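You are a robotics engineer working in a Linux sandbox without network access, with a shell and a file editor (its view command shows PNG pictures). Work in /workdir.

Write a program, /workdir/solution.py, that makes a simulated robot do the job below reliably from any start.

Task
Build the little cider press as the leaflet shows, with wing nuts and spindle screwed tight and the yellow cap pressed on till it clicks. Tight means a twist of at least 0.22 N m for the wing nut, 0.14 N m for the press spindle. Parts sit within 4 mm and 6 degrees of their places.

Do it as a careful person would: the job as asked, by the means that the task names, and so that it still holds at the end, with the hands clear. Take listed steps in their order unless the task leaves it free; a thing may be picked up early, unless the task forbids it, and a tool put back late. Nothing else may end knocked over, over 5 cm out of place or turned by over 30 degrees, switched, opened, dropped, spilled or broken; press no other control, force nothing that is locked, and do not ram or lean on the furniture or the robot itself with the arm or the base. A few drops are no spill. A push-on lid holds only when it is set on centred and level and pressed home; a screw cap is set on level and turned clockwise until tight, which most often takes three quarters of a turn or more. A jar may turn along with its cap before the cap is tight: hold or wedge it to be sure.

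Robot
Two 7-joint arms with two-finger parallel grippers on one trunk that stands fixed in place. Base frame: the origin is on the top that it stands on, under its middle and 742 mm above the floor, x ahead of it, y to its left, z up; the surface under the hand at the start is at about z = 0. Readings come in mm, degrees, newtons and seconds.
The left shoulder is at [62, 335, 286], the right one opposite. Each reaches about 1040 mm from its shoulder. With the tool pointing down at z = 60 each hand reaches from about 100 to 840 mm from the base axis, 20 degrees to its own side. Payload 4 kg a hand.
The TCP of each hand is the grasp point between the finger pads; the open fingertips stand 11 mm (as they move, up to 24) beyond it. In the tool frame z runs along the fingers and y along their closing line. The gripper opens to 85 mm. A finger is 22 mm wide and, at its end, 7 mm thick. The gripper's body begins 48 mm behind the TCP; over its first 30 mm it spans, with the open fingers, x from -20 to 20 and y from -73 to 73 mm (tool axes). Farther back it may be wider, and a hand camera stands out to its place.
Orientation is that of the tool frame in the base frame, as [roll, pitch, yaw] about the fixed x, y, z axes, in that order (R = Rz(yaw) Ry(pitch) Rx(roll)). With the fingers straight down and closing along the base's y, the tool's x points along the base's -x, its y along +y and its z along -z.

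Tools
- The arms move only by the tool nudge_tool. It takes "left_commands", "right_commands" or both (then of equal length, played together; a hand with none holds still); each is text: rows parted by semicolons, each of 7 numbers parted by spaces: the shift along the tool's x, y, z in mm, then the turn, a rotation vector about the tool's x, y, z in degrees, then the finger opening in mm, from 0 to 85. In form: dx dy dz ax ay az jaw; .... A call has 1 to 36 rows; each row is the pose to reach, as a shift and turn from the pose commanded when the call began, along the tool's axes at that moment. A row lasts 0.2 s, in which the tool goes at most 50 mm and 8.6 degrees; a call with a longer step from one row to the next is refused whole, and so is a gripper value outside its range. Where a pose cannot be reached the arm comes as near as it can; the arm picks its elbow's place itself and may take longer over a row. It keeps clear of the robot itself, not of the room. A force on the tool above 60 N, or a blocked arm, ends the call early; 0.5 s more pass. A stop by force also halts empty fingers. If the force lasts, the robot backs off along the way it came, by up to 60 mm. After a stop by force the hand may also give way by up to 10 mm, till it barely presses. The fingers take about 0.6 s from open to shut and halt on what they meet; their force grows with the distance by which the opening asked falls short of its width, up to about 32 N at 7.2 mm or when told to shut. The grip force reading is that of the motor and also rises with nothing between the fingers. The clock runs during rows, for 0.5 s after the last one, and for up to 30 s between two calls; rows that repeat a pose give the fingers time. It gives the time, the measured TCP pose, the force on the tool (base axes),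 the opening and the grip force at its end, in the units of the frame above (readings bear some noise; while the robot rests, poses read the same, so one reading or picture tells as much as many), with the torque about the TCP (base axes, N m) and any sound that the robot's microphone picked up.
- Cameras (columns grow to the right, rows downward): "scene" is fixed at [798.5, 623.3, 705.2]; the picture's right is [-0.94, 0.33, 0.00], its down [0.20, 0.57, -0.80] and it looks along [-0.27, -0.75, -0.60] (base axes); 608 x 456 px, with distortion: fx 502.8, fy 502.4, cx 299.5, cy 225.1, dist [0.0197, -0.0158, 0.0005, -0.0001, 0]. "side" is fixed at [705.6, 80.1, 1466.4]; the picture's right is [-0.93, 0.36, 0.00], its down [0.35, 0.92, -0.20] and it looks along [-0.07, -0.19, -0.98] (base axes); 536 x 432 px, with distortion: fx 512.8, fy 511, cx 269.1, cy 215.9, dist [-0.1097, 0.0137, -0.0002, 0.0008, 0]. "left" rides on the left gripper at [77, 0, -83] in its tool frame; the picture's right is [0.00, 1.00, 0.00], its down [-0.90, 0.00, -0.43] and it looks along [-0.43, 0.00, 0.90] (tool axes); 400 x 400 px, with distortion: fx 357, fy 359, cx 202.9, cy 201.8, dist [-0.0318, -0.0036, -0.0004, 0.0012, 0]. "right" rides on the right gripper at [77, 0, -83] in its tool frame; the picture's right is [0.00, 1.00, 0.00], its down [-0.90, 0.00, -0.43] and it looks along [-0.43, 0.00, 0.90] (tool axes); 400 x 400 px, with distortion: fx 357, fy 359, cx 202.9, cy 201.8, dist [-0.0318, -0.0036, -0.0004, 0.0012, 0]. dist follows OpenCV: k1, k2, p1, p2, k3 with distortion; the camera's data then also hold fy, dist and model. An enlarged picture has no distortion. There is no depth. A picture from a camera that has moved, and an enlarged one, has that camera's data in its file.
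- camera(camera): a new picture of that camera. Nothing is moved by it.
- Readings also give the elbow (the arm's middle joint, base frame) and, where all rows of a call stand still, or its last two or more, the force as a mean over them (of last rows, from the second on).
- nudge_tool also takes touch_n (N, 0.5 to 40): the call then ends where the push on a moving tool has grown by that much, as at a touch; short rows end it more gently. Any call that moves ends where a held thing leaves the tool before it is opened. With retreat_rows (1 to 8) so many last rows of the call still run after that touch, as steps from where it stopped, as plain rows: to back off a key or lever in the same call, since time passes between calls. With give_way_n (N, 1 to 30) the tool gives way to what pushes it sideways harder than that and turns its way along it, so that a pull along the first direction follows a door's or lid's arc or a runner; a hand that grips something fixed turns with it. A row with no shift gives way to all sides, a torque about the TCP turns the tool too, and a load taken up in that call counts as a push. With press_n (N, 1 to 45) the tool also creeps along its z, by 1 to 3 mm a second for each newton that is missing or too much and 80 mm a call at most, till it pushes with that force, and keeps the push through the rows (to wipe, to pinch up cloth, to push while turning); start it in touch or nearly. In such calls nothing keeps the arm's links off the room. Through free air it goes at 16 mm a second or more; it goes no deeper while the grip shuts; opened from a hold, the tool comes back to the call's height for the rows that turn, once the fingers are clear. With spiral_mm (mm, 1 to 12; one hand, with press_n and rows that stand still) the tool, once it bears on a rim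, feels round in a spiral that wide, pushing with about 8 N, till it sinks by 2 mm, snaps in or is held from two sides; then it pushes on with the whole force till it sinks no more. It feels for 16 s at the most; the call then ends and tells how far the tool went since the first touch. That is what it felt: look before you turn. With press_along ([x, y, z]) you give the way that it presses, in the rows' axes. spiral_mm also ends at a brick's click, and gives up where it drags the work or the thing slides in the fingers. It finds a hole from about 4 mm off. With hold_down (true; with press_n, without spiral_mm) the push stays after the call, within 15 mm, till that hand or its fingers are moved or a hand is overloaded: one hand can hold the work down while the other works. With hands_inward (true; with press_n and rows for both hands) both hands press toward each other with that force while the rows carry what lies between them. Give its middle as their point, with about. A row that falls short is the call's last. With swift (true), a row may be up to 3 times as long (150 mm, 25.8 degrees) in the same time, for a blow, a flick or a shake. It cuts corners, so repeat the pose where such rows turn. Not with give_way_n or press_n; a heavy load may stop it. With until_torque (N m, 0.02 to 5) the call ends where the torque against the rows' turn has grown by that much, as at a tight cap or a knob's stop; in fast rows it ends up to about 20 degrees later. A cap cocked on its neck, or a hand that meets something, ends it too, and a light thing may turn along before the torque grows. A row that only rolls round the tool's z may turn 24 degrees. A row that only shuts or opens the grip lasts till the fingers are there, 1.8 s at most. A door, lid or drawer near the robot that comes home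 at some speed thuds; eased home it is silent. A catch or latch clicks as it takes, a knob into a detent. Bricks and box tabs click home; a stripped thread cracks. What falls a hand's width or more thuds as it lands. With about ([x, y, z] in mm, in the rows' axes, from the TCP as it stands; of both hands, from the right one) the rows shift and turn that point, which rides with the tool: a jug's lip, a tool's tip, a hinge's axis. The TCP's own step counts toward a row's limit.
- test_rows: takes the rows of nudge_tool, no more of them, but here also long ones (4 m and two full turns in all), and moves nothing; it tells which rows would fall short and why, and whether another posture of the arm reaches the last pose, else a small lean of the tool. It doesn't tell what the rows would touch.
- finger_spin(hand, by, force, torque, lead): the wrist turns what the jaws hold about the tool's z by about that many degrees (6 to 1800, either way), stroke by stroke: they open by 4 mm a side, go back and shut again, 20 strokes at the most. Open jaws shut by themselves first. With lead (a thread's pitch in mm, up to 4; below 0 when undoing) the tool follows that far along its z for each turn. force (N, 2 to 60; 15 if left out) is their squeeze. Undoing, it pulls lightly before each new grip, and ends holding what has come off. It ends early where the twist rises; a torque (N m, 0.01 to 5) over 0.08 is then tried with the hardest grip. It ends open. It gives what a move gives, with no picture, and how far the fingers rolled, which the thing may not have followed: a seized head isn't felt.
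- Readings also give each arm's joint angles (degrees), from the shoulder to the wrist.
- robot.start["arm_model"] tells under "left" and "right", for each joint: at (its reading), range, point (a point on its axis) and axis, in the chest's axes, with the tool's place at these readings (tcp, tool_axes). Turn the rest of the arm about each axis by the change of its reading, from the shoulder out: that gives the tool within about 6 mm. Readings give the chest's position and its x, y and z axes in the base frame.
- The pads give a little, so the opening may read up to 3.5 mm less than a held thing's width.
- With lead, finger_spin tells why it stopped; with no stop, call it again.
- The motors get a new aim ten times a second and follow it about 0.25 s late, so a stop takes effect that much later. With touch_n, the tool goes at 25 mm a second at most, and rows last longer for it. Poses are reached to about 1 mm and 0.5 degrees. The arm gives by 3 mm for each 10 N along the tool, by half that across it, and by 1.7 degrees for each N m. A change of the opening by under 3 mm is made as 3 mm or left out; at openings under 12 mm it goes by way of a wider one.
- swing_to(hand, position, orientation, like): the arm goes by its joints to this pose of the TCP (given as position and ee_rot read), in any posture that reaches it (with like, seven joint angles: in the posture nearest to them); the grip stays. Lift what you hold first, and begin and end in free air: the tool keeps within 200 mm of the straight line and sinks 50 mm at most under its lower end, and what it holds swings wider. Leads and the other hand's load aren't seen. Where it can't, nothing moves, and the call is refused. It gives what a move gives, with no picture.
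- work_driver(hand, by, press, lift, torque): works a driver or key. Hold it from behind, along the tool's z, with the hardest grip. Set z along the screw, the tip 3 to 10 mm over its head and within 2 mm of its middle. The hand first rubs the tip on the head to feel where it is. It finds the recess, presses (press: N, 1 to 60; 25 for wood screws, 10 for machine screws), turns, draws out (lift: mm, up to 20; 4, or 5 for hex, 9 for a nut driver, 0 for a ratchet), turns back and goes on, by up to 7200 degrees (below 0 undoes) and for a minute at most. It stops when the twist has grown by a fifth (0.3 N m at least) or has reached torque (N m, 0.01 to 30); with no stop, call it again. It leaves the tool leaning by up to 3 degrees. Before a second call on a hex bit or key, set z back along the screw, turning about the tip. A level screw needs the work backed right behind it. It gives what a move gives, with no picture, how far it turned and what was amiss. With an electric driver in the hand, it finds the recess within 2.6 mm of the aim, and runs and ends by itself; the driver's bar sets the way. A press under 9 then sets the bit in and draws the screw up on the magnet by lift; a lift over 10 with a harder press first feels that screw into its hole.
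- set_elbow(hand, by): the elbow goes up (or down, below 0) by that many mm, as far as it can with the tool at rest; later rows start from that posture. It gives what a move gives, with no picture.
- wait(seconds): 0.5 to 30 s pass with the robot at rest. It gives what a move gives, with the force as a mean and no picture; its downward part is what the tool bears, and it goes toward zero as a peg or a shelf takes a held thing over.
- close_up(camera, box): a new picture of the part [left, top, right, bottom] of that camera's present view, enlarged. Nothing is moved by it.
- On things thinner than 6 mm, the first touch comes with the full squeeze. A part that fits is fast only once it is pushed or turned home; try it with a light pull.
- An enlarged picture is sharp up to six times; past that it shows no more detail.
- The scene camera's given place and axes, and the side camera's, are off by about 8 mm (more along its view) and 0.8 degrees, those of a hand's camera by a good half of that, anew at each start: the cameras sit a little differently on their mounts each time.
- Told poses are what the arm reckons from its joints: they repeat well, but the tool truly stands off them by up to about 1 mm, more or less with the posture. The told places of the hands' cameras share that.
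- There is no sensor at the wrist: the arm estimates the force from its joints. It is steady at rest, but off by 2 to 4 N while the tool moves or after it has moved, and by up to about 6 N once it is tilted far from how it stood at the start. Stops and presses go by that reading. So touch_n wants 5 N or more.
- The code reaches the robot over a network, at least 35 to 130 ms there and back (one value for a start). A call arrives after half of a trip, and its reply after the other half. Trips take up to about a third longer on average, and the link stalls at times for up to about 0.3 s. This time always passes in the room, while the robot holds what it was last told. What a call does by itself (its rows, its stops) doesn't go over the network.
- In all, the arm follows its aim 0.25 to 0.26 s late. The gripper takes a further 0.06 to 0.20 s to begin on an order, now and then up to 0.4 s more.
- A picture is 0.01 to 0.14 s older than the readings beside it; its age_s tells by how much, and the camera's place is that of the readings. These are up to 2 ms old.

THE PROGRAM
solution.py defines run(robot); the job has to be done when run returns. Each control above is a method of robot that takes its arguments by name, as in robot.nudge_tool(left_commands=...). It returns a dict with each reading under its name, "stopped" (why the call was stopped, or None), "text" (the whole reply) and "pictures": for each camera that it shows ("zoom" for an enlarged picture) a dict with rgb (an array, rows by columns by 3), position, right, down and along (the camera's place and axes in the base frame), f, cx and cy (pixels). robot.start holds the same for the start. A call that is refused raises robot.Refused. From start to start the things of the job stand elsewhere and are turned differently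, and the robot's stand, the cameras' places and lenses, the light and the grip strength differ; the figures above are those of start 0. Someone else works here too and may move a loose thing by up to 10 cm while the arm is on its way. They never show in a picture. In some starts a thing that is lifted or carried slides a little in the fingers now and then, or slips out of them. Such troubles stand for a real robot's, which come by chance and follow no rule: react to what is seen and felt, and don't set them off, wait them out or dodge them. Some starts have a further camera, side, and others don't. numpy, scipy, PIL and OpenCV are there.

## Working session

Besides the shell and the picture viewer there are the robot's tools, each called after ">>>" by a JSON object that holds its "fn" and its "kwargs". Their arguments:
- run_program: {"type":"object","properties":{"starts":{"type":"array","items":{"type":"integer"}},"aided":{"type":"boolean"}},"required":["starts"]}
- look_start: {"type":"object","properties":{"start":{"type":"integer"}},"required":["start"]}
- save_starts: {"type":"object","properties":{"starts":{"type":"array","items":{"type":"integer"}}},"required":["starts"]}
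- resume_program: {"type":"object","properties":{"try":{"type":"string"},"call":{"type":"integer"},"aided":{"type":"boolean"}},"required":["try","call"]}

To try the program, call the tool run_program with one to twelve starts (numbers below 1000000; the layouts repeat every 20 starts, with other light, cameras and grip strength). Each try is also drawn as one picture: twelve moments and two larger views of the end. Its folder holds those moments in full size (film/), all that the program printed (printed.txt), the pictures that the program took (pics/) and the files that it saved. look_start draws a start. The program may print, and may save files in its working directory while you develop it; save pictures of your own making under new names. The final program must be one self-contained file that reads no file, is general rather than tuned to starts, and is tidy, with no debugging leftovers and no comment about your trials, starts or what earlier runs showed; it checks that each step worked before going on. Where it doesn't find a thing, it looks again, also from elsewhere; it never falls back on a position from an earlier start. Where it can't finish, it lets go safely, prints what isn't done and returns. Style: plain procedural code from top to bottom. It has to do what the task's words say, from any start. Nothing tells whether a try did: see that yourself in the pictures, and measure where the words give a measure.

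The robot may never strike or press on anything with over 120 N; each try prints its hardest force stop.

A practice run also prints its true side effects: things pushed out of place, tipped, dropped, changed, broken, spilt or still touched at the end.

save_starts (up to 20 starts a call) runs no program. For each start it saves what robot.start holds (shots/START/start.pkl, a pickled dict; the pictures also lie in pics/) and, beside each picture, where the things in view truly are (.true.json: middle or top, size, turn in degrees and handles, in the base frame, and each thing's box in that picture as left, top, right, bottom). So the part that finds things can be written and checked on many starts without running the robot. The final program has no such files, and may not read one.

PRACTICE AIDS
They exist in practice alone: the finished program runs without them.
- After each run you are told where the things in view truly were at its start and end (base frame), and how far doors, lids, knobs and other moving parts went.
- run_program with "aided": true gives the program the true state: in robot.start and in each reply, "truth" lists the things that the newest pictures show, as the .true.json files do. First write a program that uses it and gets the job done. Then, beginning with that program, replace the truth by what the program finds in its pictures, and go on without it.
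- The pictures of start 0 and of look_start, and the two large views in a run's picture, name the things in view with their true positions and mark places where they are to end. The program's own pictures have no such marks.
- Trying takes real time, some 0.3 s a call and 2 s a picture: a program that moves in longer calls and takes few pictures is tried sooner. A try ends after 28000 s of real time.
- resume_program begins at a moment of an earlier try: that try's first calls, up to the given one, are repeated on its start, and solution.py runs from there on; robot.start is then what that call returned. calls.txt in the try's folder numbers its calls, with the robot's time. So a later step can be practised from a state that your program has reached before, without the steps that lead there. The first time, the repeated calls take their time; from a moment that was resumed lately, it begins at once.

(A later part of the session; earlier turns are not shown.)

View /workdir/runs/038_start101/film.png

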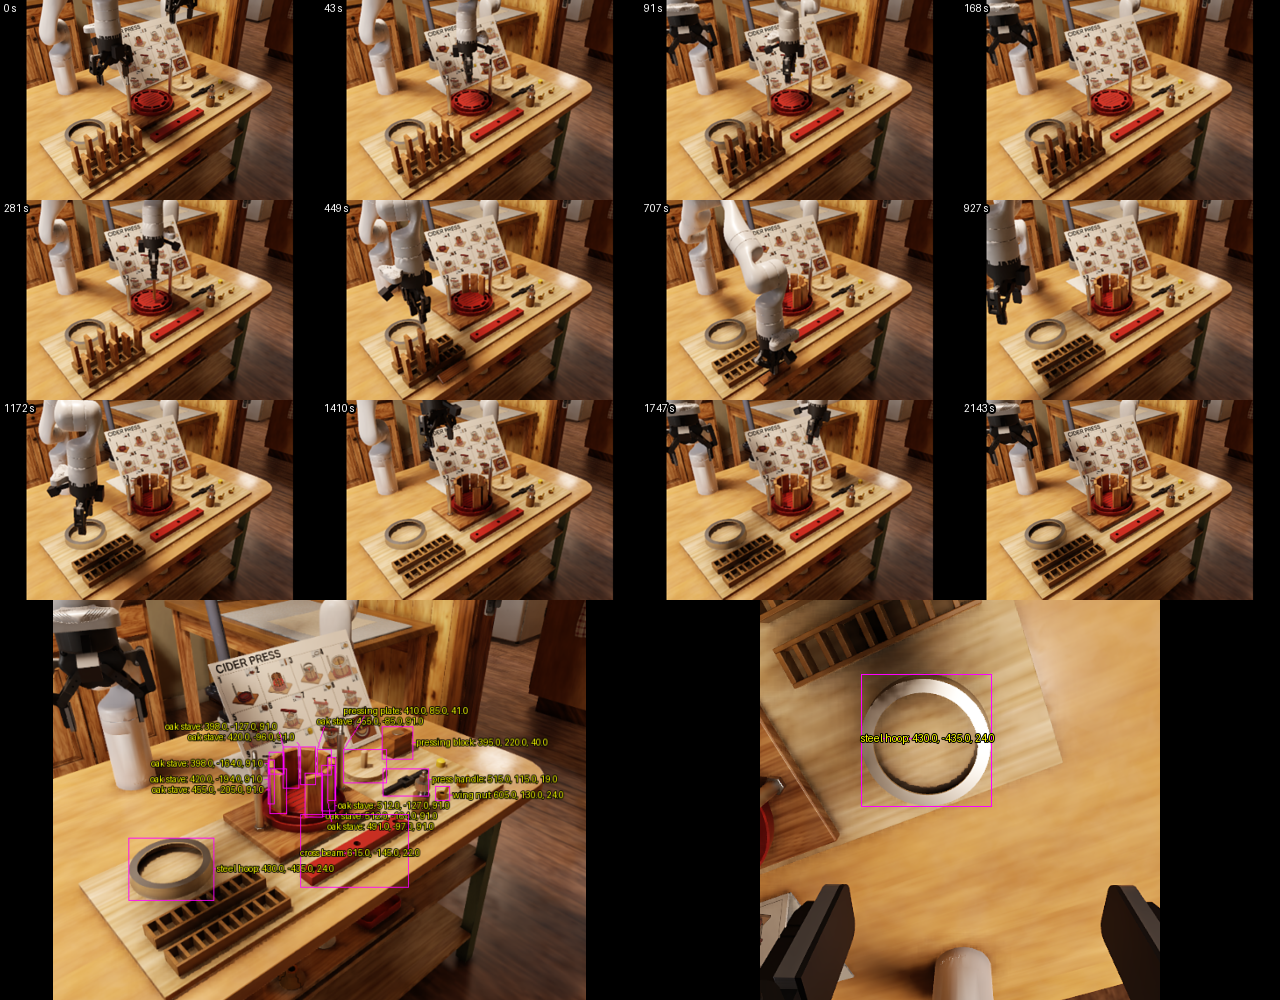

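```bash
cd /workdir && ls runs/038_start101/film; awk '{print substr($0,1,170)}' runs/038_start101/calls.txt | sed -n '1,3p'; grep -n -i "thud\|sound" runs/038_start101/calls.txt | head; cat dev/t71.py
```

```text
00_0s.png
01_43s.png
02_91s.png
03_168s.png
04_281s.png
05_449s.png
06_707s.png
07_927s.png
08_1172s.png
09_1410s.png
10_1747s.png
11_2143s.png
1 4.8 s nudge_tool
2 7.4 s nudge_tool
3 12.3 s nudge_tool
import glob,re,json,sys,numpy as np,cv2
d=sys.argv[1];t0,t1=float(sys.argv[2]),float(sys.argv[3])
calls=[l.split() for l in open(d+'/calls.txt')]
cam=[(int(c[0]),float(c[1]),c[3]) for c in calls if c[3] in('camera','close_up')]
P=sorted(glob.glob(d+'/pics/*.png'),key=lambda p:int(re.search(r'/(\d+)_',p.split('pics')[1])[1]))[-len(cam):]
T=[]
for p,(n,t,k) in zip(P,cam):
    if t0<=t<=t1:
        j=json.load(open(p.replace('.png','.json')))
        a=cv2.resize(cv2.imread(p),(200,200),interpolation=cv2.INTER_AREA);cv2.putText(a,f'{n} {t:.0f}s',(3,16),0,.55,(0,0,0),4);cv2.putText(a,f'{n} {t:.0f}s',(3,16),0,.55,(255,255,255),1)
        T.append(a)
        if len(sys.argv)>4: print(n,t,p.split('/')[-1],j['position'],np.round(j['along'],2),round(j['f']))
print(len(T));T=T[:48];T+=[T[0]*0]*(-len(T)%8)
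cv2.imwrite('dev/m.png',np.vstack([np.hstack(T[k:k+8]) for k in range(0,len(T),8)]))
```

View /workdir/dev/fin038.png

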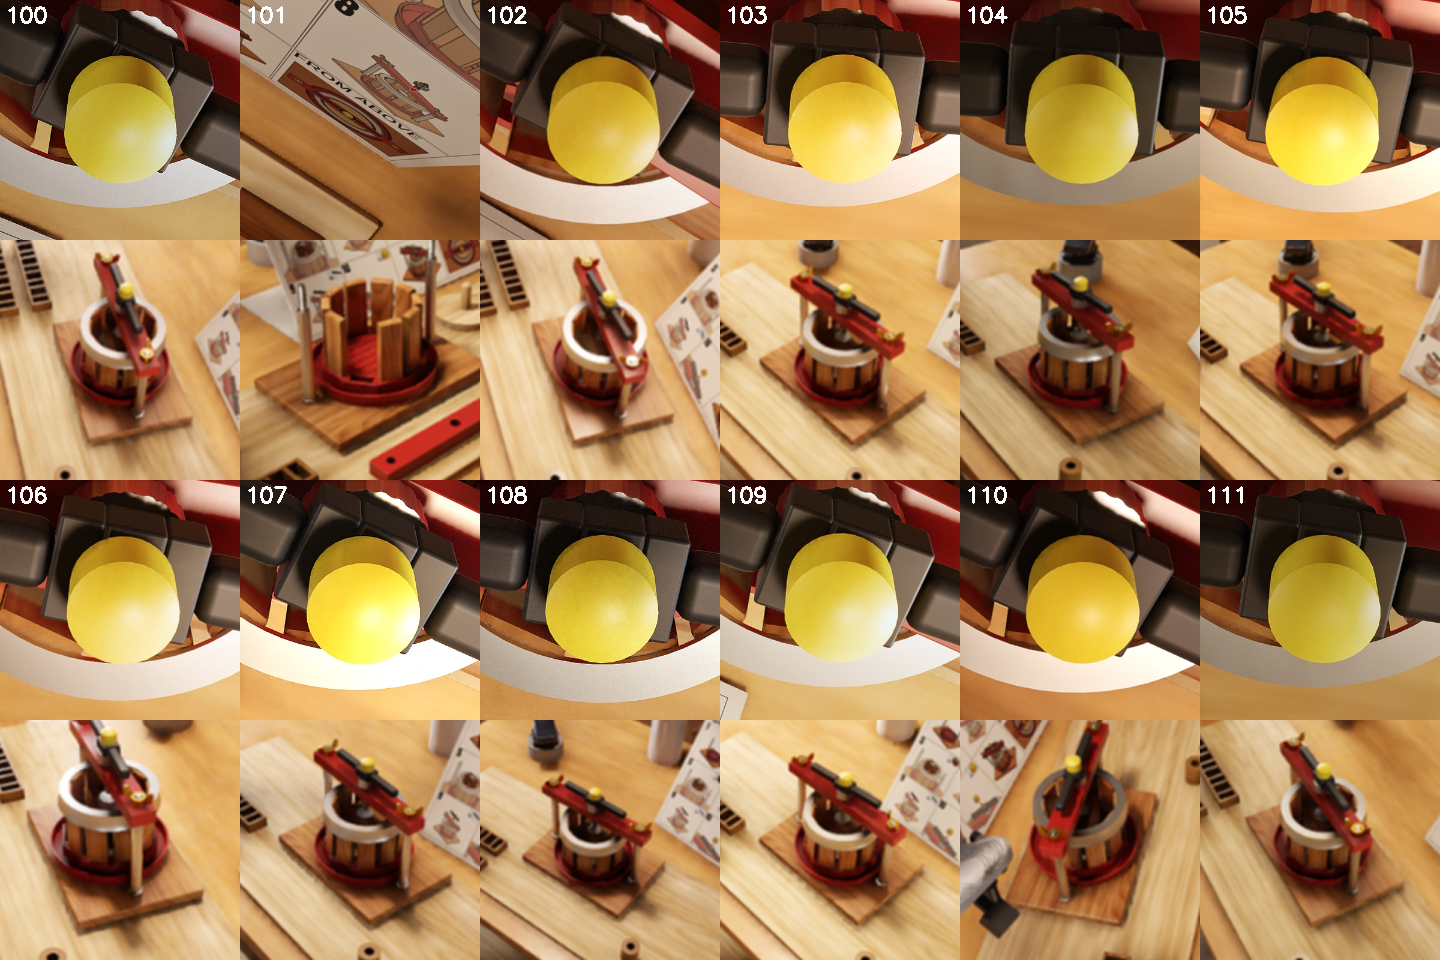

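```bash
cd /workdir && timeout 100 python3 dev/t71.py runs/038_start101 640 900 v; awk '$2>660 && $2<780' runs/038_start101/calls.txt | tr '\n' ';'
```

```text
362 643.1 405_zoom.png [647.6, -497.0, 356.4] [ 0.18  0.28 -0.94] 394
365 670.2 409_zoom.png [631.7, -484.1, 291.2] [ 0.18  0.28 -0.94] 862
368 675.8 412_zoom.png [776.7, -424.0, 291.6] [-0.32  0.04 -0.94] 862
371 681.4 415_zoom.png [661.5, -317.8, 290.9] [ 0.11 -0.32 -0.94] 862
379 719.5 424_zoom.png [676.5, -241.5, 326.3] [ 0.16 -0.5  -0.85] 393
382 724.7 427_zoom.png [762.3, -393.4, 372.3] [-0.11 -0.07 -0.99] 394
385 729.4 430_zoom.png [748.4, -441.5, 372.4] [-0.08  0.1  -0.99] 394
388 734.2 433_zoom.png [665.1, -500.3, 356.8] [ 0.17  0.28 -0.94] 394
391 740.3 436_zoom.png [621.2, -358.6, 282.6] [ 0.12  0.31 -0.94] 660
394 746.1 440_zoom.png [722.0, -295.7, 282.3] [-0.33 -0.02 -0.94] 657
397 751.8 443_zoom.png [622.1, -230.9, 282.7] [ 0.16 -0.29 -0.94] 657
400 783.5 446_zoom.png [799.2, -530.2, 303.1] [-0.12 -0.05 -0.99] 862
403 786.9 450_zoom.png [796.5, -552.0, 303.4] [-0.12  0.04 -0.99] 862
406 790.4 453_zoom.png [781.4, -567.4, 303.4] [-0.07  0.11 -0.99] 862
409 796.3 456_zoom.png [784.3, -564.6, 288.9] [-0.07  0.11 -0.99] 657
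412 799.8 459_zoom.png [796.3, -553.8, 289.2] [-0.12  0.03 -0.99] 660
415 803.2 462_zoom.png [798.1, -538.2, 289.4] [-0.12 -0.05 -0.99] 660
418 812.0 465_zoom.png [566.6, -241.1, 355.5] [ 0.14 -0.31 -0.94] 393
421 816.4 468_zoom.png [695.8, -278.3, 355.8] [-0.26 -0.21 -0.94] 393
424 821.0 471_zoom.png [685.2, -420.7, 356.3] [-0.25  0.22 -0.94] 394
427 825.4 474_zoom.png [552.5, -439.3, 355.8] [ 0.15  0.3  -0.94] 393
430 831.6 478_zoom.png [692.1, -393.7, 282.7] [ 0.14  0.3  -0.94] 660
433 837.2 481_zoom.png [795.6, -337.1, 282.3] [-0.33 -0.   -0.94] 657
436 842.9 484_zoom.png [700.4, -266.2, 282.0] [ 0.14 -0.3  -0.94] 657
439 873.0 487_zoom.png [728.5, -282.9, 264.5] [ 0.16 -0.49 -0.85] 862
443 880.8 492_zoom.png [798.8, -436.7, 303.8] [-0.12  0.02 -0.99] 862
447 887.6 496_zoom.png [683.3, -550.3, 265.6] [ 0.28  0.44 -0.85] 862
450 893.4 499_zoom.png [675.4, -575.1, 261.6] [ 0.3   0.43 -0.85] 862
28
363 669.0 s nudge_tool;364 670.1 s wait;365 670.2 s close_up;366 674.6 s nudge_tool;367 675.7 s wait;368 675.8 s close_up;369 680.2 s nudge_tool;370 681.3 s wait;371 681.4 s close_up;372 703.3 s nudge_tool;373 706.5 s nudge_tool;374 711.3 s nudge_tool;375 712.3 s nudge_tool;376 713.6 s wait;377 718.3 s nudge_tool;378 719.4 s wait;379 719.5 s close_up;380 723.5 s nudge_tool;381 724.6 s wait;382 724.7 s close_up;383 728.2 s nudge_tool;384 729.3 s wait;385 729.4 s close_up;386 733.0 s nudge_tool;387 734.1 s wait;388 734.2 s close_up;389 739.1 s nudge_tool;390 740.2 s wait;391 740.3 s close_up;392 744.8 s nudge_tool;393 745.9 s wait;394 746.1 s close_up;395 750.5 s nudge_tool;396 751.6 s wait;397 751.8 s close_up;
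```

View /workdir/runs/038_start101/film/06_707s.png

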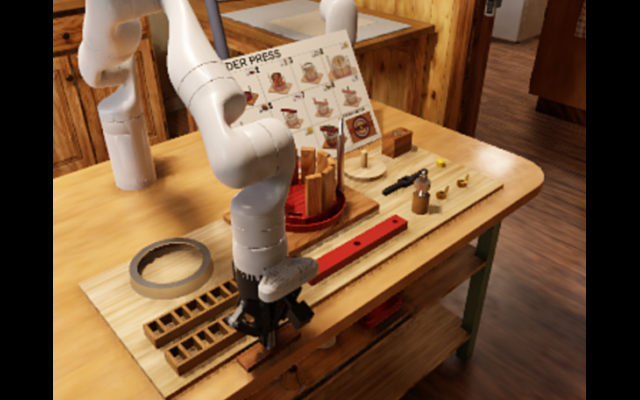

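View /workdir/dev/m.png

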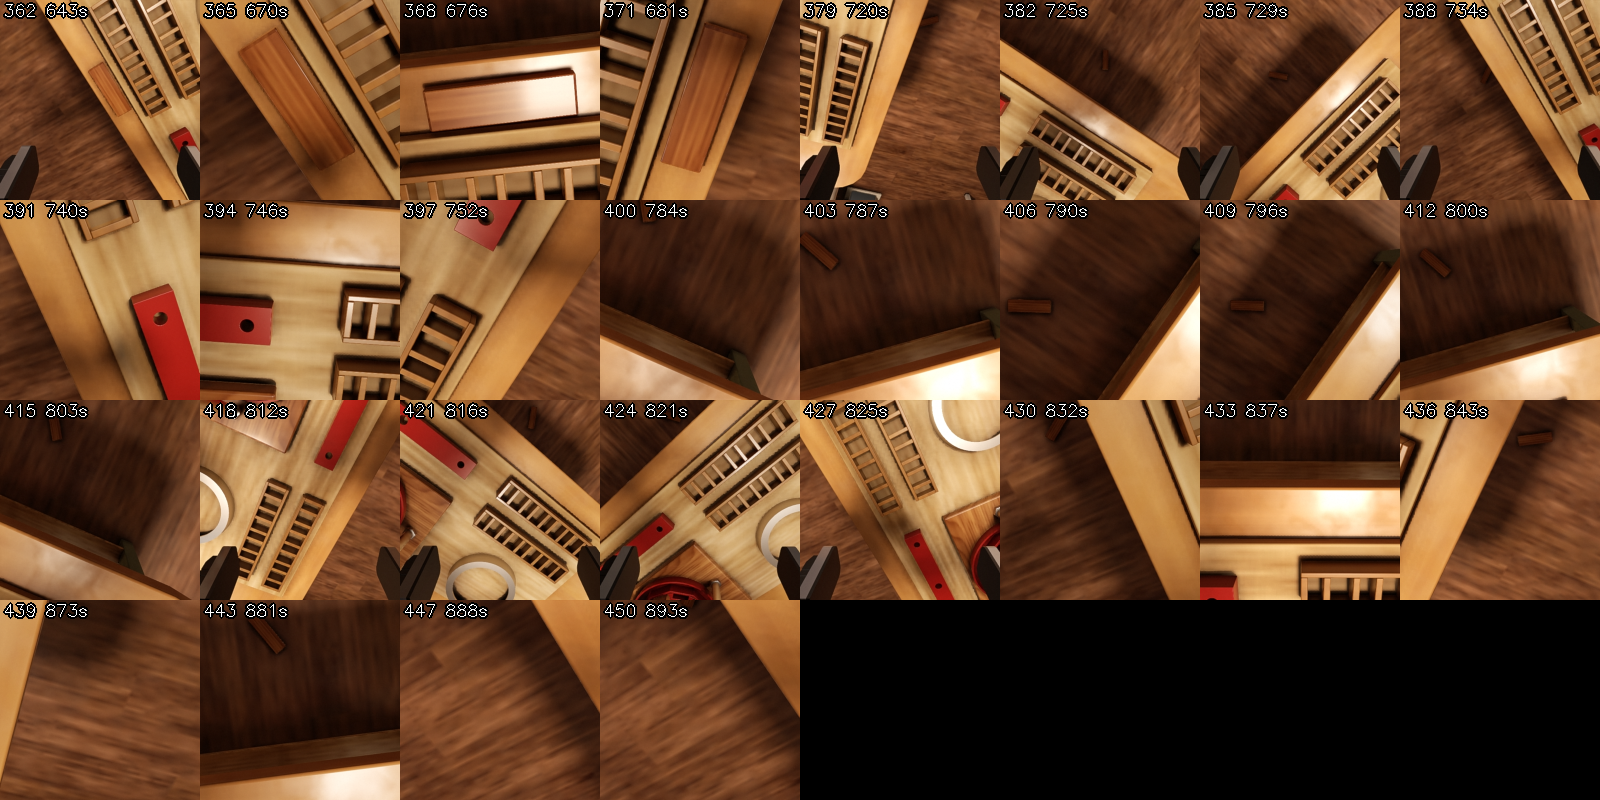

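```bash
cd /workdir && wc -l src/*.py && grep -n "^def \|^class " solution.py | awk -F'[ (:]' '{printf "%s:%s ", $1,$3}'
```

```text
  140 src/10_head.py
  218 src/20_shapes.py
  219 src/30_vision.py
  311 src/40_motion.py
  265 src/50_find.py
  339 src/60_handle.py
  183 src/70_steps.py
 1675 total
78:Failure 82:Trouble 88:pose 97:twist 105:six_of 109:yaw_of 113:tilt_of 117:wrapped 121:moved 125:raised 129:gap 134:downward 139:heading 148:line 154:outline 158:circle 165:oblong 169:solid 182:box 186:turned 192:shape 202:wing 207:decagon 246:body_of 251:middle_of 255:upended 259:lowest 263:fingertips 268:finger_shape 280:hand_shape 293:lowest_of_hand 297:distance_from 303:clearance 314:hidden 332:is_sharp 336:visible_edges 348:top_edges 365:project 370:in_picture 374:sample 379:make_view 388:edge_field 397:picture_edges 406:agreement 417:match_quality 430:mottling 443:edge_matches 464:misfit 470:fit 492:best_fit 496:hidden_cells 502:level_field 517:sweep 553:angle_step 557:upright_turns 561:resting_turns 569:any_turns 586:note 598:begin 611:standing 616:fixed_things 620:loose_parts 624:missing 630:headway 637:points_of 641:held_pose 645:check_load 654:other_hand 658:azimuth 663:wrist_offset 667:headroom 673:wrist_angles 682:wrist_turn 686:strain 700:nearest_hand 707:send 723:between 730:follow 745:glide 749:lift 753:feel 759:set_jaw 763:clear_heights 777:arched 782:carrying_way 794:travel 815:is_parked 819:park 824:use 841:look 859:viewpoint 867:is_screened 872:look_from 881:look_around 899:redness 904:press_guesses 921:sight_press 930:calibrate 971:find_press 992:stand_under 997:is_possible 1005:settled 1015:judged 1024:variants 1039:clearest 1049:spot 1064:find_leaflet 1075:survey 1099:pin_down 1112:search 1134:whereabouts 1149:inspect 1167:skew_of 1172:contact 1182:grips_of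 1207:crowding 1213:best_goal 1231:stand_off 1237:plan 1265:resting_goals 1291:holds 1295:let_go 1302:drag 1332:fetch 1376:measure_hold 1403:tip_target 1411:goal_error 1420:lower 1451:insert 1464:resting_place 1480:set_down 1492:locate 1508:see_home 1521:roll 1527:tighten 1543:spin_down 1560:screw_down 1590:clicked 1594:press_on 1622:homes 1628:mount 1653:build 1673:run 
```

```bash
cd /workdir && sed -n 1,76p solution.py && sed -n 1165,1376p solution.py
```

```text
"""Builds the little cider press in the leaflet's order.

Poses are 4 x 4 matrices in the base frame, in mm. Parts are found by matching the edges of their
shapes in the hand cameras' pictures; those cameras are first calibrated on the press's own floor.
The press's frame has x through the posts and y pointing away from the robot.
"""
import contextlib
import functools
import itertools

import cv2
import numpy as np
from scipy.optimize import least_squares
from scipy.spatial import ConvexHull
from scipy.spatial.distance import cdist
from scipy.spatial.transform import Rotation

inv = np.linalg.inv
norm = np.linalg.norm

HANDS = ("left", "right")
SHOULDER = {"left": np.array([62.0, 335.0, 286.0]), "right": np.array([62.0, -335.0, 286.0])}
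PARK = {"left": (440.0, 490.0, 335.0), "right": (440.0, -490.0, 335.0)}
UPPER_ARM, FOREARM, HAND_LENGTH, REACH, STEEPEST_LEAN = 421.0, 314.0, 310.0, 722.0, 57.0
BARRED = 1000
MOST_SEARCHES = 36

# Heights above the table, and radii about the press's axis.
BOARD, FLOOR, SHOULDERS, BEAM_TOP, POST_TOP, LEAFLET_TOP = 12.0, 58.0, 170.0, 190.0, 204.0, 285.0
STAVE_RADIUS, POST_RADIUS, HOOP_RADIUS = 60.0, 108.0, 65.0

# The parts in the leaflet's order: how many there are, the height of the underside when it is home, how far
# above that the part first meets the press (mouth), and how far down it must be before it is let go (rest).
PARTS = {name: dict(zip(("count", "home", "mouth", "rest"), values)) for name, values in {
    "stave": (10, 38, 20, 16),
    "hoop": (1, 123.3, 20, 15),
    "plate": (1, FLOOR, 89, 4),
    "block": (1, 72, 44, 4),
    "beam": (1, SHOULDERS, 34, 4),
    "nut": (2, BEAM_TOP, 14, 11.5),
    "spindle": (1, 134.5, 55.5, 14),
    "handle": (1, 206, 24, 4),
    "cap": (1, 220.2, 10, 6),
}.items()}

# Where the fingers can pinch a part, the best way first: the yaw across the pinch, the width, the opening to come
# with, the fingertips' height, and the faces that the pads meet (half their length, 0 if round; bottom; top).
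PINCHES = {name: [dict(zip(("yaw", "width", "opening", "hold", "length", "low", "high"), way)) for way in ways] for name, ways in {
    "stave": [(90, 30, 46, 93, 4, 3, 102), (0, 12, 28, 93, 13, 3, 102)],
    "hoop": [(0, 15, 40, 11, 8, 0, 23)],
    "plate": [(0, 16, 44, 36, 0, 14, 54)],
    "block": [(0, 40, 64, 34, 34, 0, 53), (90, 68, 84, 34, 20, 0, 53)],
    "beam": [(0, 34, 60, 3, 128, 0, 20)],
    "nut": [(0, 20, 44, 2.5, 1, 0, 12), (90, 43, 60, 9, 1.5, 10, 21), (69, 42, 58, 1, 2, 13, 22), (111, 42, 58, 1, 2, 13, 22)],
    "spindle": [(0, 32, 58, 59.5, 0, 55.5, 71.5)],
    "handle": [(0, 24, 50, 2.5, 16, 0, 14)],
    "cap": [(0, 22, 48, 2, 0, 0, 14)],
}.items()}
REVERSIBLE = ("stave", "beam", "handle")

# The tilts and spins at which the smaller parts come to rest. On its side, a nut leans on one of its wings.
RESTS = {"nut": ((0, 0), (90, 0), (90, 35), (90, 69), (90, 111), (90, 145), (180, 0)), "cap": ((0, 0), (90, 0), (180, 0)),
         "stave": ((90, 0), (90, 90))}

# For screwing: the thread's lead; the twist in N m that ends the fast strokes; when it is tight, as counts of last
# readings with their mean; and the width, opening and fingertips' height of the pinch while it is loose and once it
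# is seated. The pads may slip on the spindle's round head, so it is tightened by its square.
THREADS = {
    "nut": {"lead": 1.5, "alarm": 0.35, "limits": ((1, 0.7), (2, 0.48)),
            "loose": (20, 62, 2.5), "seated": (20, 62, 2.5)},
    "spindle": {"lead": 1.75, "alarm": 0.28, "limits": ((1, 0.65), (2, 0.42), (5, 0.3)),
                "loose": (32, 46, 59.5), "seated": (12, 34, 74.5)},
}

state = {}

# A grip is the tool's pose in the part's frame. Goals are pairs of a cost and a pose in the press's frame.

def skew_of(pinch):
    """How far the faces that the two pads meet stand to either side of the closing line."""
    return pinch["width"] / 2 * np.tan(np.radians(wrapped(pinch["yaw"], 90)))


def contact(pinch, grip):
    """How long a stretch of the pinched faces the pads meet."""
    x, z = np.mgrid[-10:11, 0:24].reshape(2, -1)
    pad = moved(grip, np.c_[x, 0 * x, fingertips(pinch["width"]) - z])
    pad = pad[(pad[:, 2] >= pinch["low"]) & (pad[:, 2] <= pinch["high"])]
    across = pad @ np.cross(grip[:3, 1], [0, 0, 1])
    faces = [pad[np.abs(across - side * skew_of(pinch)) <= max(pinch["length"], 1)] for side in (-1, 1)]
    return min(norm(np.ptp(face, axis=0)) if len(face) else 0.0 for face in faces)


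def grips_of(name, place):
    """The ways to pinch a part that lies at a place: their costs, pinches and grips. A skew pinch goes right to the ground."""
    ground, slope = lowest(name, place), np.degrees(np.arctan2(place[2, 1], place[2, 0]))
    for rank, pinch in enumerate(PINCHES[name]):
        tip, skew = fingertips(pinch["width"]), skew_of(pinch) != 0
        corners = np.array([[x, y * (pinch["opening"] / 2 + 7), tip] for x in (-11, 11) for y in (-1, 1)])
        if pinch["length"] == 0 or name == "hoop":
            yaws = (slope if tilt_of(place) > 2 else 0) + np.arange(0, 360, 30)
        else:
            yaws = (pinch["yaw"], pinch["yaw"] + 180)
        shifts = {"beam": [(x, 0) for x in (0, -40, 40, -75, 75, -110, 110)], "hoop": [(0, -HOOP_RADIUS), (0, HOOP_RADIUS)]}
        for yaw, lean in itertools.product(yaws, (-90, 90) if skew else range(-176, 177, 8)):
            turn = downward(0, 0, pinch["hold"] + 5 + 11 * abs(np.sin(np.radians(lean))), yaw)
            if tilt_of(place @ turn @ pose(pitch=lean)) < 180 - (10 if skew else STEEPEST_LEAN) or abs((place @ turn)[2, 1]) > 0.6:
                continue
            for (x, y), up in itertools.product(shifts.get(name, [(0, 0)]), (0, -4, -8, -14, -22, -44, 6, 13.5)):
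                tool = place @ turn @ pose(x, y, -up, pitch=lean) @ pose(z=5 - tip)
                depth = ground - moved(tool, corners)[:, 2].min()
                grip = inv(place) @ raised(tool, depth + 0.3 if skew else max(0.0, depth + 1.8))
                cost = (12 if name == "nut" else 6) * rank + abs(x) / 8 + 3 * bool(up) + abs(up) / 3
                stretch = contact(pinch, grip)
                if stretch >= 4:
                    yield cost + 2 * max(0, 8 - stretch), pinch, grip


def crowding(room, tools, things, overlap=0):
    """A cost for coming near things with the hand at some poses; it is BARRED to overlap them by more than so much."""
    free = min(clearance(room, tool, things) for tool in tools)
    return max(0.0, 8 - free) / 2 + 5 * max(0.0, -free) + BARRED * (free < -overlap)


def best_goal(hand, name, pinch, grip, goals, limit=BARRED):
    """The cost and the pose of the goal that suits a grip best, of those that cost less than the limit."""
    part, press, options, best = PARTS[name], state[hand]["press"], [], None
    for cost, goal in goals:
        tool = press @ goal @ grip
        cost += strain(hand, tool)
        if cost < limit:
            camera_outside = tool[:2, 0] @ (tool - press)[:2, 3] > 0
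            options.append((cost + strain(hand, raised(tool, part["mouth"] + 15)) / 1.01 + 1.5 * camera_outside, press @ goal))
    for cost, goal in sorted(options, key=lambda option: option[0]):
        if cost < min(limit, 0.9 * BARRED):
            room, tool = hand_shape(pinch["width"], pinch["width"] + 9), raised(goal @ grip, part["rest"] - 1)
            cost += crowding(room, [tool], fixed_things(hand)) + crowding(room, [tool], loose_parts())
            cost += BARRED * (clearance(body_of(name), raised(goal, part["rest"]), loose_parts()) < 2)
            limit, best = (cost, goal) if cost < limit else (limit, best)
    return limit, best


def stand_off(name, pinch, grip):
    """How far back along its axis the tool must be for the fingertips to be clear of the part."""
    points = moved(inv(grip), SHAPES[name]["points"])
    return fingertips(pinch["width"]) - points[np.abs(points[:, 0]) < 25, 2].min() + 8


def plan(name, guess, goals, failed=(), overlap=0):
    """The hand, the part's pose, the pinch and the grip that suit both its place and a goal, unlike the tool poses
    that keep failing. The hand may brush past other loose parts by the overlap."""
    options, best, limit = [], None, 0.9 * BARRED
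    for place in [guess, upended(name, guess)] if name in REVERSIBLE and tilt_of(guess) > 30 else [guess]:
        for cost, pinch, grip in grips_of(name, place):
            tool = place @ grip
            cost += 12 * max(0, sum(np.abs(six_of(inv(tool) @ other)).max() < 7 for other in failed) - 1)
            options += [(cost + strain(hand, tool) + 2 * is_parked(hand), hand, place, pinch, grip) for hand in HANDS]
    for cost, hand, place, pinch, grip in sorted(options, key=lambda option: option[0]):
        if cost >= limit:
            break
        tool = place @ grip
        way = [tool @ pose(z=-back) for back in np.linspace(0, stand_off(name, pinch, grip) + 35, 3)]
        grazing = (tool @ state[hand]["mount"])[2, 2] > -0.5
        cost += max(strain(hand, way[-1]), strain(hand, raised(tool, 60))) / 1.01
        cost += 3 * (grazing or is_screened(hand, tool, middle_of(name, place), standing(hand) + loose_parts()))
        cost += best_goal(hand, name, pinch, grip, goals, limit - cost)[0] if cost < limit else 0
        for extra, opening in ((0, pinch["opening"]), (4, pinch["width"] + 9)):
            room = hand_shape(pinch["width"], opening)
            if cost + extra < limit - 0.5 and clearance(room, tool, [(body_of(name), place)]) > -0.5:
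                extra += (crowding(room, way, fixed_things(hand)) + crowding(room, way, loose_parts(), overlap)
                          + crowding(room, [tool], state["stands"], 15))
                if cost + extra < limit - 0.5:
                    limit, best = cost + extra, (hand, place, dict(pinch, opening=opening), grip)
    return best


def resting_goals(name, near):
    """Free places on the board for a part to be gripped anew: upright if it can be, else as nearly so as it can.
    A squat part that is let go on the edge of its underside falls upright."""
    press, thing, things = state["left"]["press"], SHAPES[name], standing("left") + loose_parts() + state["stands"]
    taken = moved(inv(press), np.r_[points_of(things), [moved(at, other["middle"]) for other, at in things]])[:, :2]
    spots, goals = np.mgrid[-380:381:20, -70:131:20].reshape(2, -1).T, []
    costs = (norm(spots - middle_of(name, inv(press) @ near)[:2], axis=1) / 50 + np.abs(spots[:, 1] - 50) / 30
             - np.minimum(cdist(spots, taken).min(axis=1), 80) / 6)
    costs[hidden(moved(press, np.insert(spots, 2, BOARD + 2, axis=1)), np.array([0, 0, 1e6]), things)] = np.inf
    spins = range(0, 360, thing["period"] // 2 or 30)
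    tilts = (90,) if name in ("stave", "block", "spindle") else (38, 90)
    turns = [np.eye(4), pose(pitch=180)] + [pose(pitch=tilt) @ pose(yaw=spin) for tilt in tilts for spin in spins]
    while len(goals) < 70 * len(turns) and costs.min() < np.inf:
        spot, cost = spots[costs.argmin()], costs.min() + 15
        costs[norm(spots - spot, axis=1) < 70] = np.inf
        nearby = taken[norm(taken - spot, axis=1) < thing["radius"] + 12]
        for yaw, turn in itertools.product(range(0, 360, 30), turns):
            goal = pose(*spot, 0, yaw) @ turn @ pose(*-thing["middle"])
            goal = raised(goal, BOARD - lowest(name, goal))
            if cdist(moved(goal, thing["points"][::4])[:, :2], nearby).min(initial=99) > 12:
                goals.append((cost + tilt_of(goal), goal))
    return goals


# ---------------------------------------------------------------- taking and placing

def holds(hand, width):
    return -4 < state[hand]["width"] - width < 3


def let_go(hand, opening, distance):
    """Opens the fingers and draws them back along the tool."""
    state[hand]["load"] = None
    set_jaw(hand, opening)
    glide(hand, state[hand]["aim"] @ pose(z=-distance), step=25)


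def drag(name, place):
    """Draws a part that lies low towards free room with the shut fingertips on its top. Tells whether a hand could get there."""
    points, press = moved(place, body_of(name)["points"]), state["left"]["press"]
    tall = points_of(fixed_things("left") + loose_parts() + state["stands"])
    tall = tall[tall[:, 2] > points[:, 2].min() + 4, :2]
    top = points[points[:, 2] > points[:, 2].max() - 2]
    top = top[norm(top - top.mean(axis=0), axis=1).argmin()] if name == "hoop" else top.mean(axis=0)

    def merit(way):
        room = sum(min(50, cdist((points + share * way)[::3, :2], tall).min()) for share in (0.2, 0.5, 1))
        return room - abs(moved(inv(press), top + way)[1] - 50) / 4 - abs(way @ place[:3, 0]) * (name in ("beam", "handle"))

    way, options = max(circle(40, 0, sides=12), key=merit), []
    for hand, yaw, pitch, roll in itertools.product(HANDS, range(0, 360, 30), (0, -18, 18, -36, 36), (0, -25, 25)):
        tool = downward(*top, yaw) @ pose(pitch=pitch, roll=roll) @ pose(z=-fingertips(0))
        ends = (tool, pose(*way) @ tool, raised(tool, 45))
        cost = max(strain(hand, end) for end in ends)
        if cost < BARRED and lowest(name, place) < FLOOR + 5:
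            options.append((cost + crowding(hand_shape(0, 4), ends, fixed_things(hand) + loose_parts()), hand, tool))
    cost, hand, tool = min(options, key=lambda option: option[0], default=(BARRED, None, None))
    if cost < BARRED:
        state["trail"] = top + way
        travel(use(hand), raised(tool, 45), 0)
        if not feel(hand, raised(tool, -8), 6):
            start = state[hand]["aim"]
            send(hand, between(start, pose(*way) @ start, 2), press_n=6, press_along=(-tool[2, :3]).tolist())
        lift(hand, 45)
    return cost < BARRED


def fetch(name, guess, goals, failed):
    """Lifts the part that lies at about the guessed place. Gives the hand that holds it. The hand wants to see
    the part between its fingers first, unless a search has just shown that it is there all the same."""
    for overlap in (0, 4):
        way = plan(name, guess, goals, failed, overlap) or plan(name, guess, resting_goals(name, guess), failed, overlap)
        if way:
            break
    else:
        if state["found"][name] or not drag(name, guess):
            state["found"][name].append(guess)
        raise Trouble(f"the {name} lies where the fingers cannot get at it")
    hand, guess, pinch, grip = way
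    arm, back, wary = state[use(hand)], stand_off(name, pinch, grip), all(gap(guess @ grip, tool) > 25 for tool in failed)
    failed.append(guess @ grip)
    state["trail"] = middle_of(name, guess)
    travel(hand, guess @ grip @ pose(z=-back - 35), pinch["opening"])
    place = inspect(hand, name, guess)
    if place is None and wary:
        raise Trouble(f"the {name} is not where it was seen")
    place = guess if place is None else place
    if np.abs(six_of(inv(guess) @ place)).max() > 6:
        state["found"][name].insert(0, place)
        state["trail"] = None
        raise Trouble(f"the {name} has shifted")
    if tilt_of(guess) > 1:
        place = raised(place, lowest(name, guess) - lowest(name, place))
    glide(hand, place @ grip @ pose(z=-back))
    feel(hand, place @ grip)
    seen = inspect(hand, name, place)
    if seen is None or gap(seen, place) > 3.5:
        seen = None if wary else place
    if seen is not None and norm((arm["pose"] - place @ grip)[:3, 3]) < 4:
        set_jaw(hand, 0)
    if arm["jaw"] > 0 or not holds(hand, pinch["width"]):
        let_go(hand, pinch["opening"], back + 20)
        raise Trouble(f"the {name} was not gripped")
    centred = inv(grip)
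    centred[[0, 2], 3] = (inv(arm["pose"]) @ seen)[[0, 2], 3]
    arm.update(load=name, pinch=pinch, grip=inv(centred), source=seen)
    state["trail"] = None
    lift(hand, 18 + max([7] + [stand["height"] for stand, _ in stand_under(name, seen)]))
    return hand


def measure_hold(hand):
```

```bash
cd /workdir && cat dev/rp.py; ls dev | tr '\n' ' '; cat dev/build.py; cat dev/hook.py 2>/dev/null | head -120
```

```text
# offline replay of a clean run's pictures
exec(open('dev/ld.py').read())
import json,os
def replay(run,presspose):
    d=rdir(run);calls=[l.split() for l in open(d+'/calls.txt')];cam=[int(c[0]) for c in calls if c[3] in('camera','close_up')]
    P=sorted(glob.glob(d+'/pics/*.png'),key=lambda p:int(re.search(r'/(\d+)_',p.split('pics')[1])[1]))[-len(cam):]
    Z={n:p for n,p in zip(cam,P) if 'zoom' in p}
    st=pickle.load(open('runs/030_start63/state.pkl','rb'));state.clear();state.update(st)
    def V(n,hand):
        j=json.load(open(Z[n].replace('.png','.json')));j['rgb']=cv2.imread(Z[n])[...,::-1].copy();v=make_view(j);arm=state[hand]
        tool=v['pose']@inv(arm['told mount']);v.update(tool=tool,pose=tool@arm['mount'],fingers=[(finger_shape(85),tool)],n=n);return v
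    g=globals();seq=sorted(Z)[1:];keep={k:g[k] for k in('travel','glide','lift','look')}
    g.update(travel=lambda*a,**k:0,glide=lambda*a,**k:0,lift=lambda*a,**k:0,look=lambda h,*a:V(seq.pop(0),h))
    first=nearest_hand(presspose)
    for h in (first,other_hand(first)):
        state[h].update(mount=state[h]['told mount'],press=presspose);print(h,calibrate(h),P6(state[h]['press']))
    g.update(keep)
    state.update(built=[('base',np.eye(4))],shunned=[('table',np.eye(4))],found={k:[] for k in PARTS},stands=[],trail=None)
    return V
X.pkl Xl.pkl Xr.pkl build.py cases.pkl drop.py drop2.py e1.py e2.py e3.py e4.py e5.py e50.py e51.py e52.py e60.py e61.py e70.py e71.py ed.py f1.py f10.py f2.py f3.py f4.py f5.py f6.py f7.py f8.py f9.py fin.py fin038.png g.py held.pkl hook.py ix_022_start0.pkl ix_022_start1.pkl ix_022_start2.pkl ix_022_start3.pkl ix_022_start4.pkl ix_022_start5.pkl ix_023_start10.pkl ix_023_start11.pkl ix_023_start12.pkl ix_023_start13.pkl ix_023_start14.pkl ix_023_start15.pkl ix_023_start8.pkl ix_023_start9.pkl ix_024_start12.pkl ix_024_start14.pkl ix_024_start16.pkl ix_024_start17.pkl ix_024_start18.pkl ix_024_start19.pkl ix_024_start8.pkl ix_024_start9.pkl ix_027_start20.pkl ix_027_start21.pkl ix_027_start22.pkl ix_027_start23.pkl ix_027_start25.pkl ix_027_start26.pkl ix_027_start27.pkl ix_027_start28.pkl ix_027_start29.pkl ix_028_start30.pkl ix_028_start31.pkl ix_028_start32.pkl ix_028_start33.pkl ix_028_start34.pkl ix_028_start35.pkl ix_028_start36.pkl ix_028_start37.pkl ix_028_start38.pkl ix_028_start39.pkl ix_028_start40.pkl ix_028_start41.pkl ix_029_start42.pkl ix_029_start43.pkl ix_029_start44.pkl ix_029_start45.pkl ix_029_start46.pkl ix_029_start47.pkl ix_029_start48.pkl ix_029_start49.pkl ix_029_start50.pkl ix_029_start51.pkl ix_029_start52.pkl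 ix_029_start53.pkl ix_030_start54.pkl ix_030_start55.pkl ix_030_start56.pkl ix_030_start57.pkl ix_030_start58.pkl ix_030_start59.pkl ix_030_start60.pkl ix_030_start61.pkl ix_030_start62.pkl ix_030_start63.pkl ix_030_start64.pkl ix_030_start65.pkl ld.py leaf.py lib0.py m.png m1.png m2.png mem.txt mont.py mos.py mounts0.pkl mounts1.pkl names.py rp.py s100.pkl scenes0.png scenes1.png show.py st.py state0.pkl state5.pkl sv.py t1.py t10.py t11.py t12.py t13.py t14.py t15.py t16.py t17.py t18.py t19.py t2.py t20.py t21.py t22.py t23.py t24.py t25.py t26.py t27.py t3.py t4.py t40.py t41.py t42.py t43.py t44.py t45.py t46.py t47.py t5.py t6.py t60.py t61.py t62.py t63.py t64.py t65.py t66.py t67.py t68.py t69.py t7.py t70.py t71.py t72.py t73.py t74.py t75.py t76.py t77.py t78.py t79.py t8.py t80.py t9.py tab.py tq.py vis0.py x1.py x10.py x11.py x12.py x13.py x2.py x20.py x21.py x22.py x23.py x3.py x4.py x5.py x6.py x7.py x8.py x9.py xl.py import sys,glob
parts=[open(f).read().strip('\n') for f in sorted(glob.glob('src/*.py'))]
out='\n\n\n'.join(parts)+'\n'
for f in sys.argv[1:]: out+='\n'+open('dev/'+f+'.py').read()
open('solution.py','w').write(out);compile(out,'s','exec');print(len(out.splitlines()),'lines')

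# ---- dev hook
import pickle as _pk, time as _tm, sys as _sys, traceback as _tb
np.set_printoptions(suppress=True,precision=2,linewidth=250,legacy='1.25')
_V=[];_T0=_tm.time();_N=[0,0.0];_LOG=open('log.txt','w',buffering=1)
_print=print;_GUARD=[7500,1400]
def log(*a): _print('%4d %6.1f'%tuple(_N),*a,file=_LOG)
def print(*a): log('##',*a);_print('%4d'%_N[0],*a)
def P6(m): return None if m is None else np.r_[m[:3,3],Rotation.from_matrix(m[:3,:3]).as_euler('xyz',degrees=True)[::-1]].round(1)
def _who(k=2):
    f=_sys._getframe(k);out=[]
    while f and len(out)<2:
        if f.f_code.co_name not in('g','<genexpr>','<listcomp>','follow','glide','look_around','look_from','send','look'): out.append(f.f_code.co_name)
        f=f.f_back
    return '<'.join(out)
_look=look
def look(hand,*a,**k):
    v=_look(hand,*a,**k);v['n']=len(_V);v['hand']=hand;v['width']=state[hand]['width'];_V.append(v['n']);v['by']=_who();v['call']=_N[0]
    with open('views.pkl','ab') as f: _pk.dump({k:v[k] for k in('pose','tool','f','centre','rgb','n','hand','width','by','call')},f)
    return v
_fit=fit;_F=[]
def fit(views,thing,place,*a,**k):
    r=_fit(views,thing,place,*a,**k)
    name=[n for n,s in SHAPES.items() if s is thing]
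    d=dict(name=name[0] if name else '?',views=[v.get('n') for v in views],cams=[v['pose'] for v in views],start=place,place=r[0],q=r[1]);_F.append(d)
    with open('fits.pkl','ab') as f: _pk.dump(d,f)
    return r
_send=send
def send(hand,poses,jaw=None,**o):
    who=_who();a=state[hand];r=None
    try:
        r=_send(hand,poses,jaw,**o);return r
    finally:
        e=six_of(inv(poses[-1])@a['pose']);stop=(r['stopped'] if r else 'EXC') or ''
        extra={k:v for k,v in (r or {}).items() if not k.startswith(('left','right','chest','text','time','stopped','pictures','stops so')) or 'short' in k}
        if stop or np.abs(e).max()>2.5 or extra or who.startswith(('tighten','press_on')) or (who.startswith('roll') and jaw==0) or (a['load'] and abs(a['width']-a['pinch']['width'])>2.5 and a['jaw']==0):
            log('  send',who,hand,len(poses),P6(a['pose']),'e',e.round(1),'F',a['force'].round(1),'T',a['torque'],'w',a['width'],stop.replace('the force on the tool changed by as much as was asked','touch').split(';')[0][:90],extra or '', a['joints'] if np.abs(e).max()>2.5 and not stop else '')
def _wrap(name,fmt):
    f=globals()[name]
    def g(*a,**k):
        n=len(_F);t=_tm.process_time();pre=state[a[0]].get('grip') if a and isinstance(a[0],str) and a[0] in HANDS else None
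        try: r=f(*a,**k)
        except Trouble:
            if name=='measure_hold': log(name,'FAILED',_q(_F[n:]))
            raise
        t=_tm.process_time()-t;log(name,fmt(a,r,_F[n:],pre),'cpu %.0f'%t if t>3 else '');return r
    globals()[name]=g
_q=lambda F:'v%s q'%(F[-1]['views'] if F else '')+' '.join('%.2f'%f['q'] for f in F[:9])
_D=lambda a,b:None if b is None else six_of(inv(a)@b).round(1)
_wrap('inspect',lambda a,r,F,p:f"{a[0]} {a[1]} {P6(r)} d {_D(a[2],r)} {_q(F)}")
_wrap('measure_hold',lambda a,r,F,p:f"{a[0]} {state[a[0]]['load']} w {state[a[0]]['width']} d {_D(p,state[a[0]]['grip'])} free {_D(p,inv(max(F[1:],key=lambda f:f['q'])['place'])@r['tool'])} {_q(F)}")
_wrap('locate',lambda a,r,F,p:f"{a[1]} {a[2]} {_D(a[3],r)} {_q(F)}")
_J=[];_judged=judged
def judged(*a): r=_judged(*a);_J.append(r);return r
def _M(n,P): return np.r_[middle_of(n,inv(state['left']['press'])@P),tilt_of(P)].round().astype(int).tolist()
_wrap('spot',lambda a,r,F,p:f"{a[1]} v{[v['n'] for v in a[0]]} "+' '.join('%.2f%s'%([q for Q,q in _J if Q is P][0],_M(a[1],P)) for P in r[:PARTS[a[1]]['count']+2]))
_wrap('pin_down',lambda a,r,F,p:f"{a[1]} {None if r is None else (_M(a[1],r),P6(r))} v{F[-1]['views']} best %.2f raw %.2f"%(max(q for _,q in _J[-len(F):]),max(f['q'] for f in F)))
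_wrap('search',lambda a,r,F,p:f"{a[0]} {moved(inv(state['left']['press']),a[1]).round()} {r} missing {missing(a[0])}")
_wrap('find_leaflet',lambda a,r,F,p:f"{_q(F)} {[(n,P6(P)) for n,P in state['shunned'][1:]]}")
_wrap('drag',lambda a,r,F,p:f"{a[0]} {r} trail {state['trail']}")
_wrap('resting_place',lambda a,r,F,p:f"{_M(state[a[0]]['load'],r)}")
_wrap('plan',lambda a,r,F,p:f"{a[0]} {len(a[2])} goals "+('None' if r is None else f"{r[0]} w{r[2]['width']}/{r[2]['opening']} grip {P6(r[3])} tool {P6(r[1]@r[3])} joints {state[r[0]]['joints']}"))
_wrap('calibrate',lambda a,r,F,p:f"{a[0]} {r} {P6(state[a[0]]['press'])} {six_of(inv(state[a[0]]['told mount'])@state[a[0]]['mount'])}")
_wrap('tighten',lambda a,r,F,p:f"{(a[0],round(float(a[2]),3))} {r}")
_let_go=let_go
def let_go(hand,*a):
    if state[hand]['load']: log('let_go',state[hand]['load'],'in press frame',P6(inv(state[hand]['press'])@held_pose(hand)))
    return _let_go(hand,*a)
def dump_state(name='state.pkl'):
    _pk.dump({k:v for k,v in state.items() if k!='robot'},open(name,'wb'))
def load_state(robot,path):
    state.update(_pk.load(open(path,'rb')));state['robot']=robot;state.setdefault('searches',0)
    note(robot.wait(seconds=.5))
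    for h in HANDS: state[h]['aim']=state[h]['pose']
class _R:
    def __init__(s,r): s.r=r;s.start=r.start;s.Refused=r.Refused
    def __getattr__(s,n):
        def f(*a,**k):
            if _tm.time()-_T0>_GUARD[0] or _N[0]>_GUARD[1]: raise RuntimeError('dev guard')
            x=getattr(s.r,n)(*a,**k);_N[0]+=1;_N[1]=x.get('time_s',_N[1])
            if n=='swing_to': log('swing',x[k['hand']+'_joint angles'])
            return x
        return f
_whereabouts=whereabouts
def whereabouts(name):
    log('=====',name,'real %.0f'%(_tm.time()-_T0))
    if name!='stave' or len(state['built'])==1 or state['trail'] is not None: dump_state('state_%d.pkl'%_N[0])
    return _whereabouts(name)
_run=run
def run(robot):
    try: _run(_R(robot))
    except Exception: log(_tb.format_exc());_print(_tb.format_exc()[-600:])
    log('end real %.0f'%(_tm.time()-_T0));dump_state()
```

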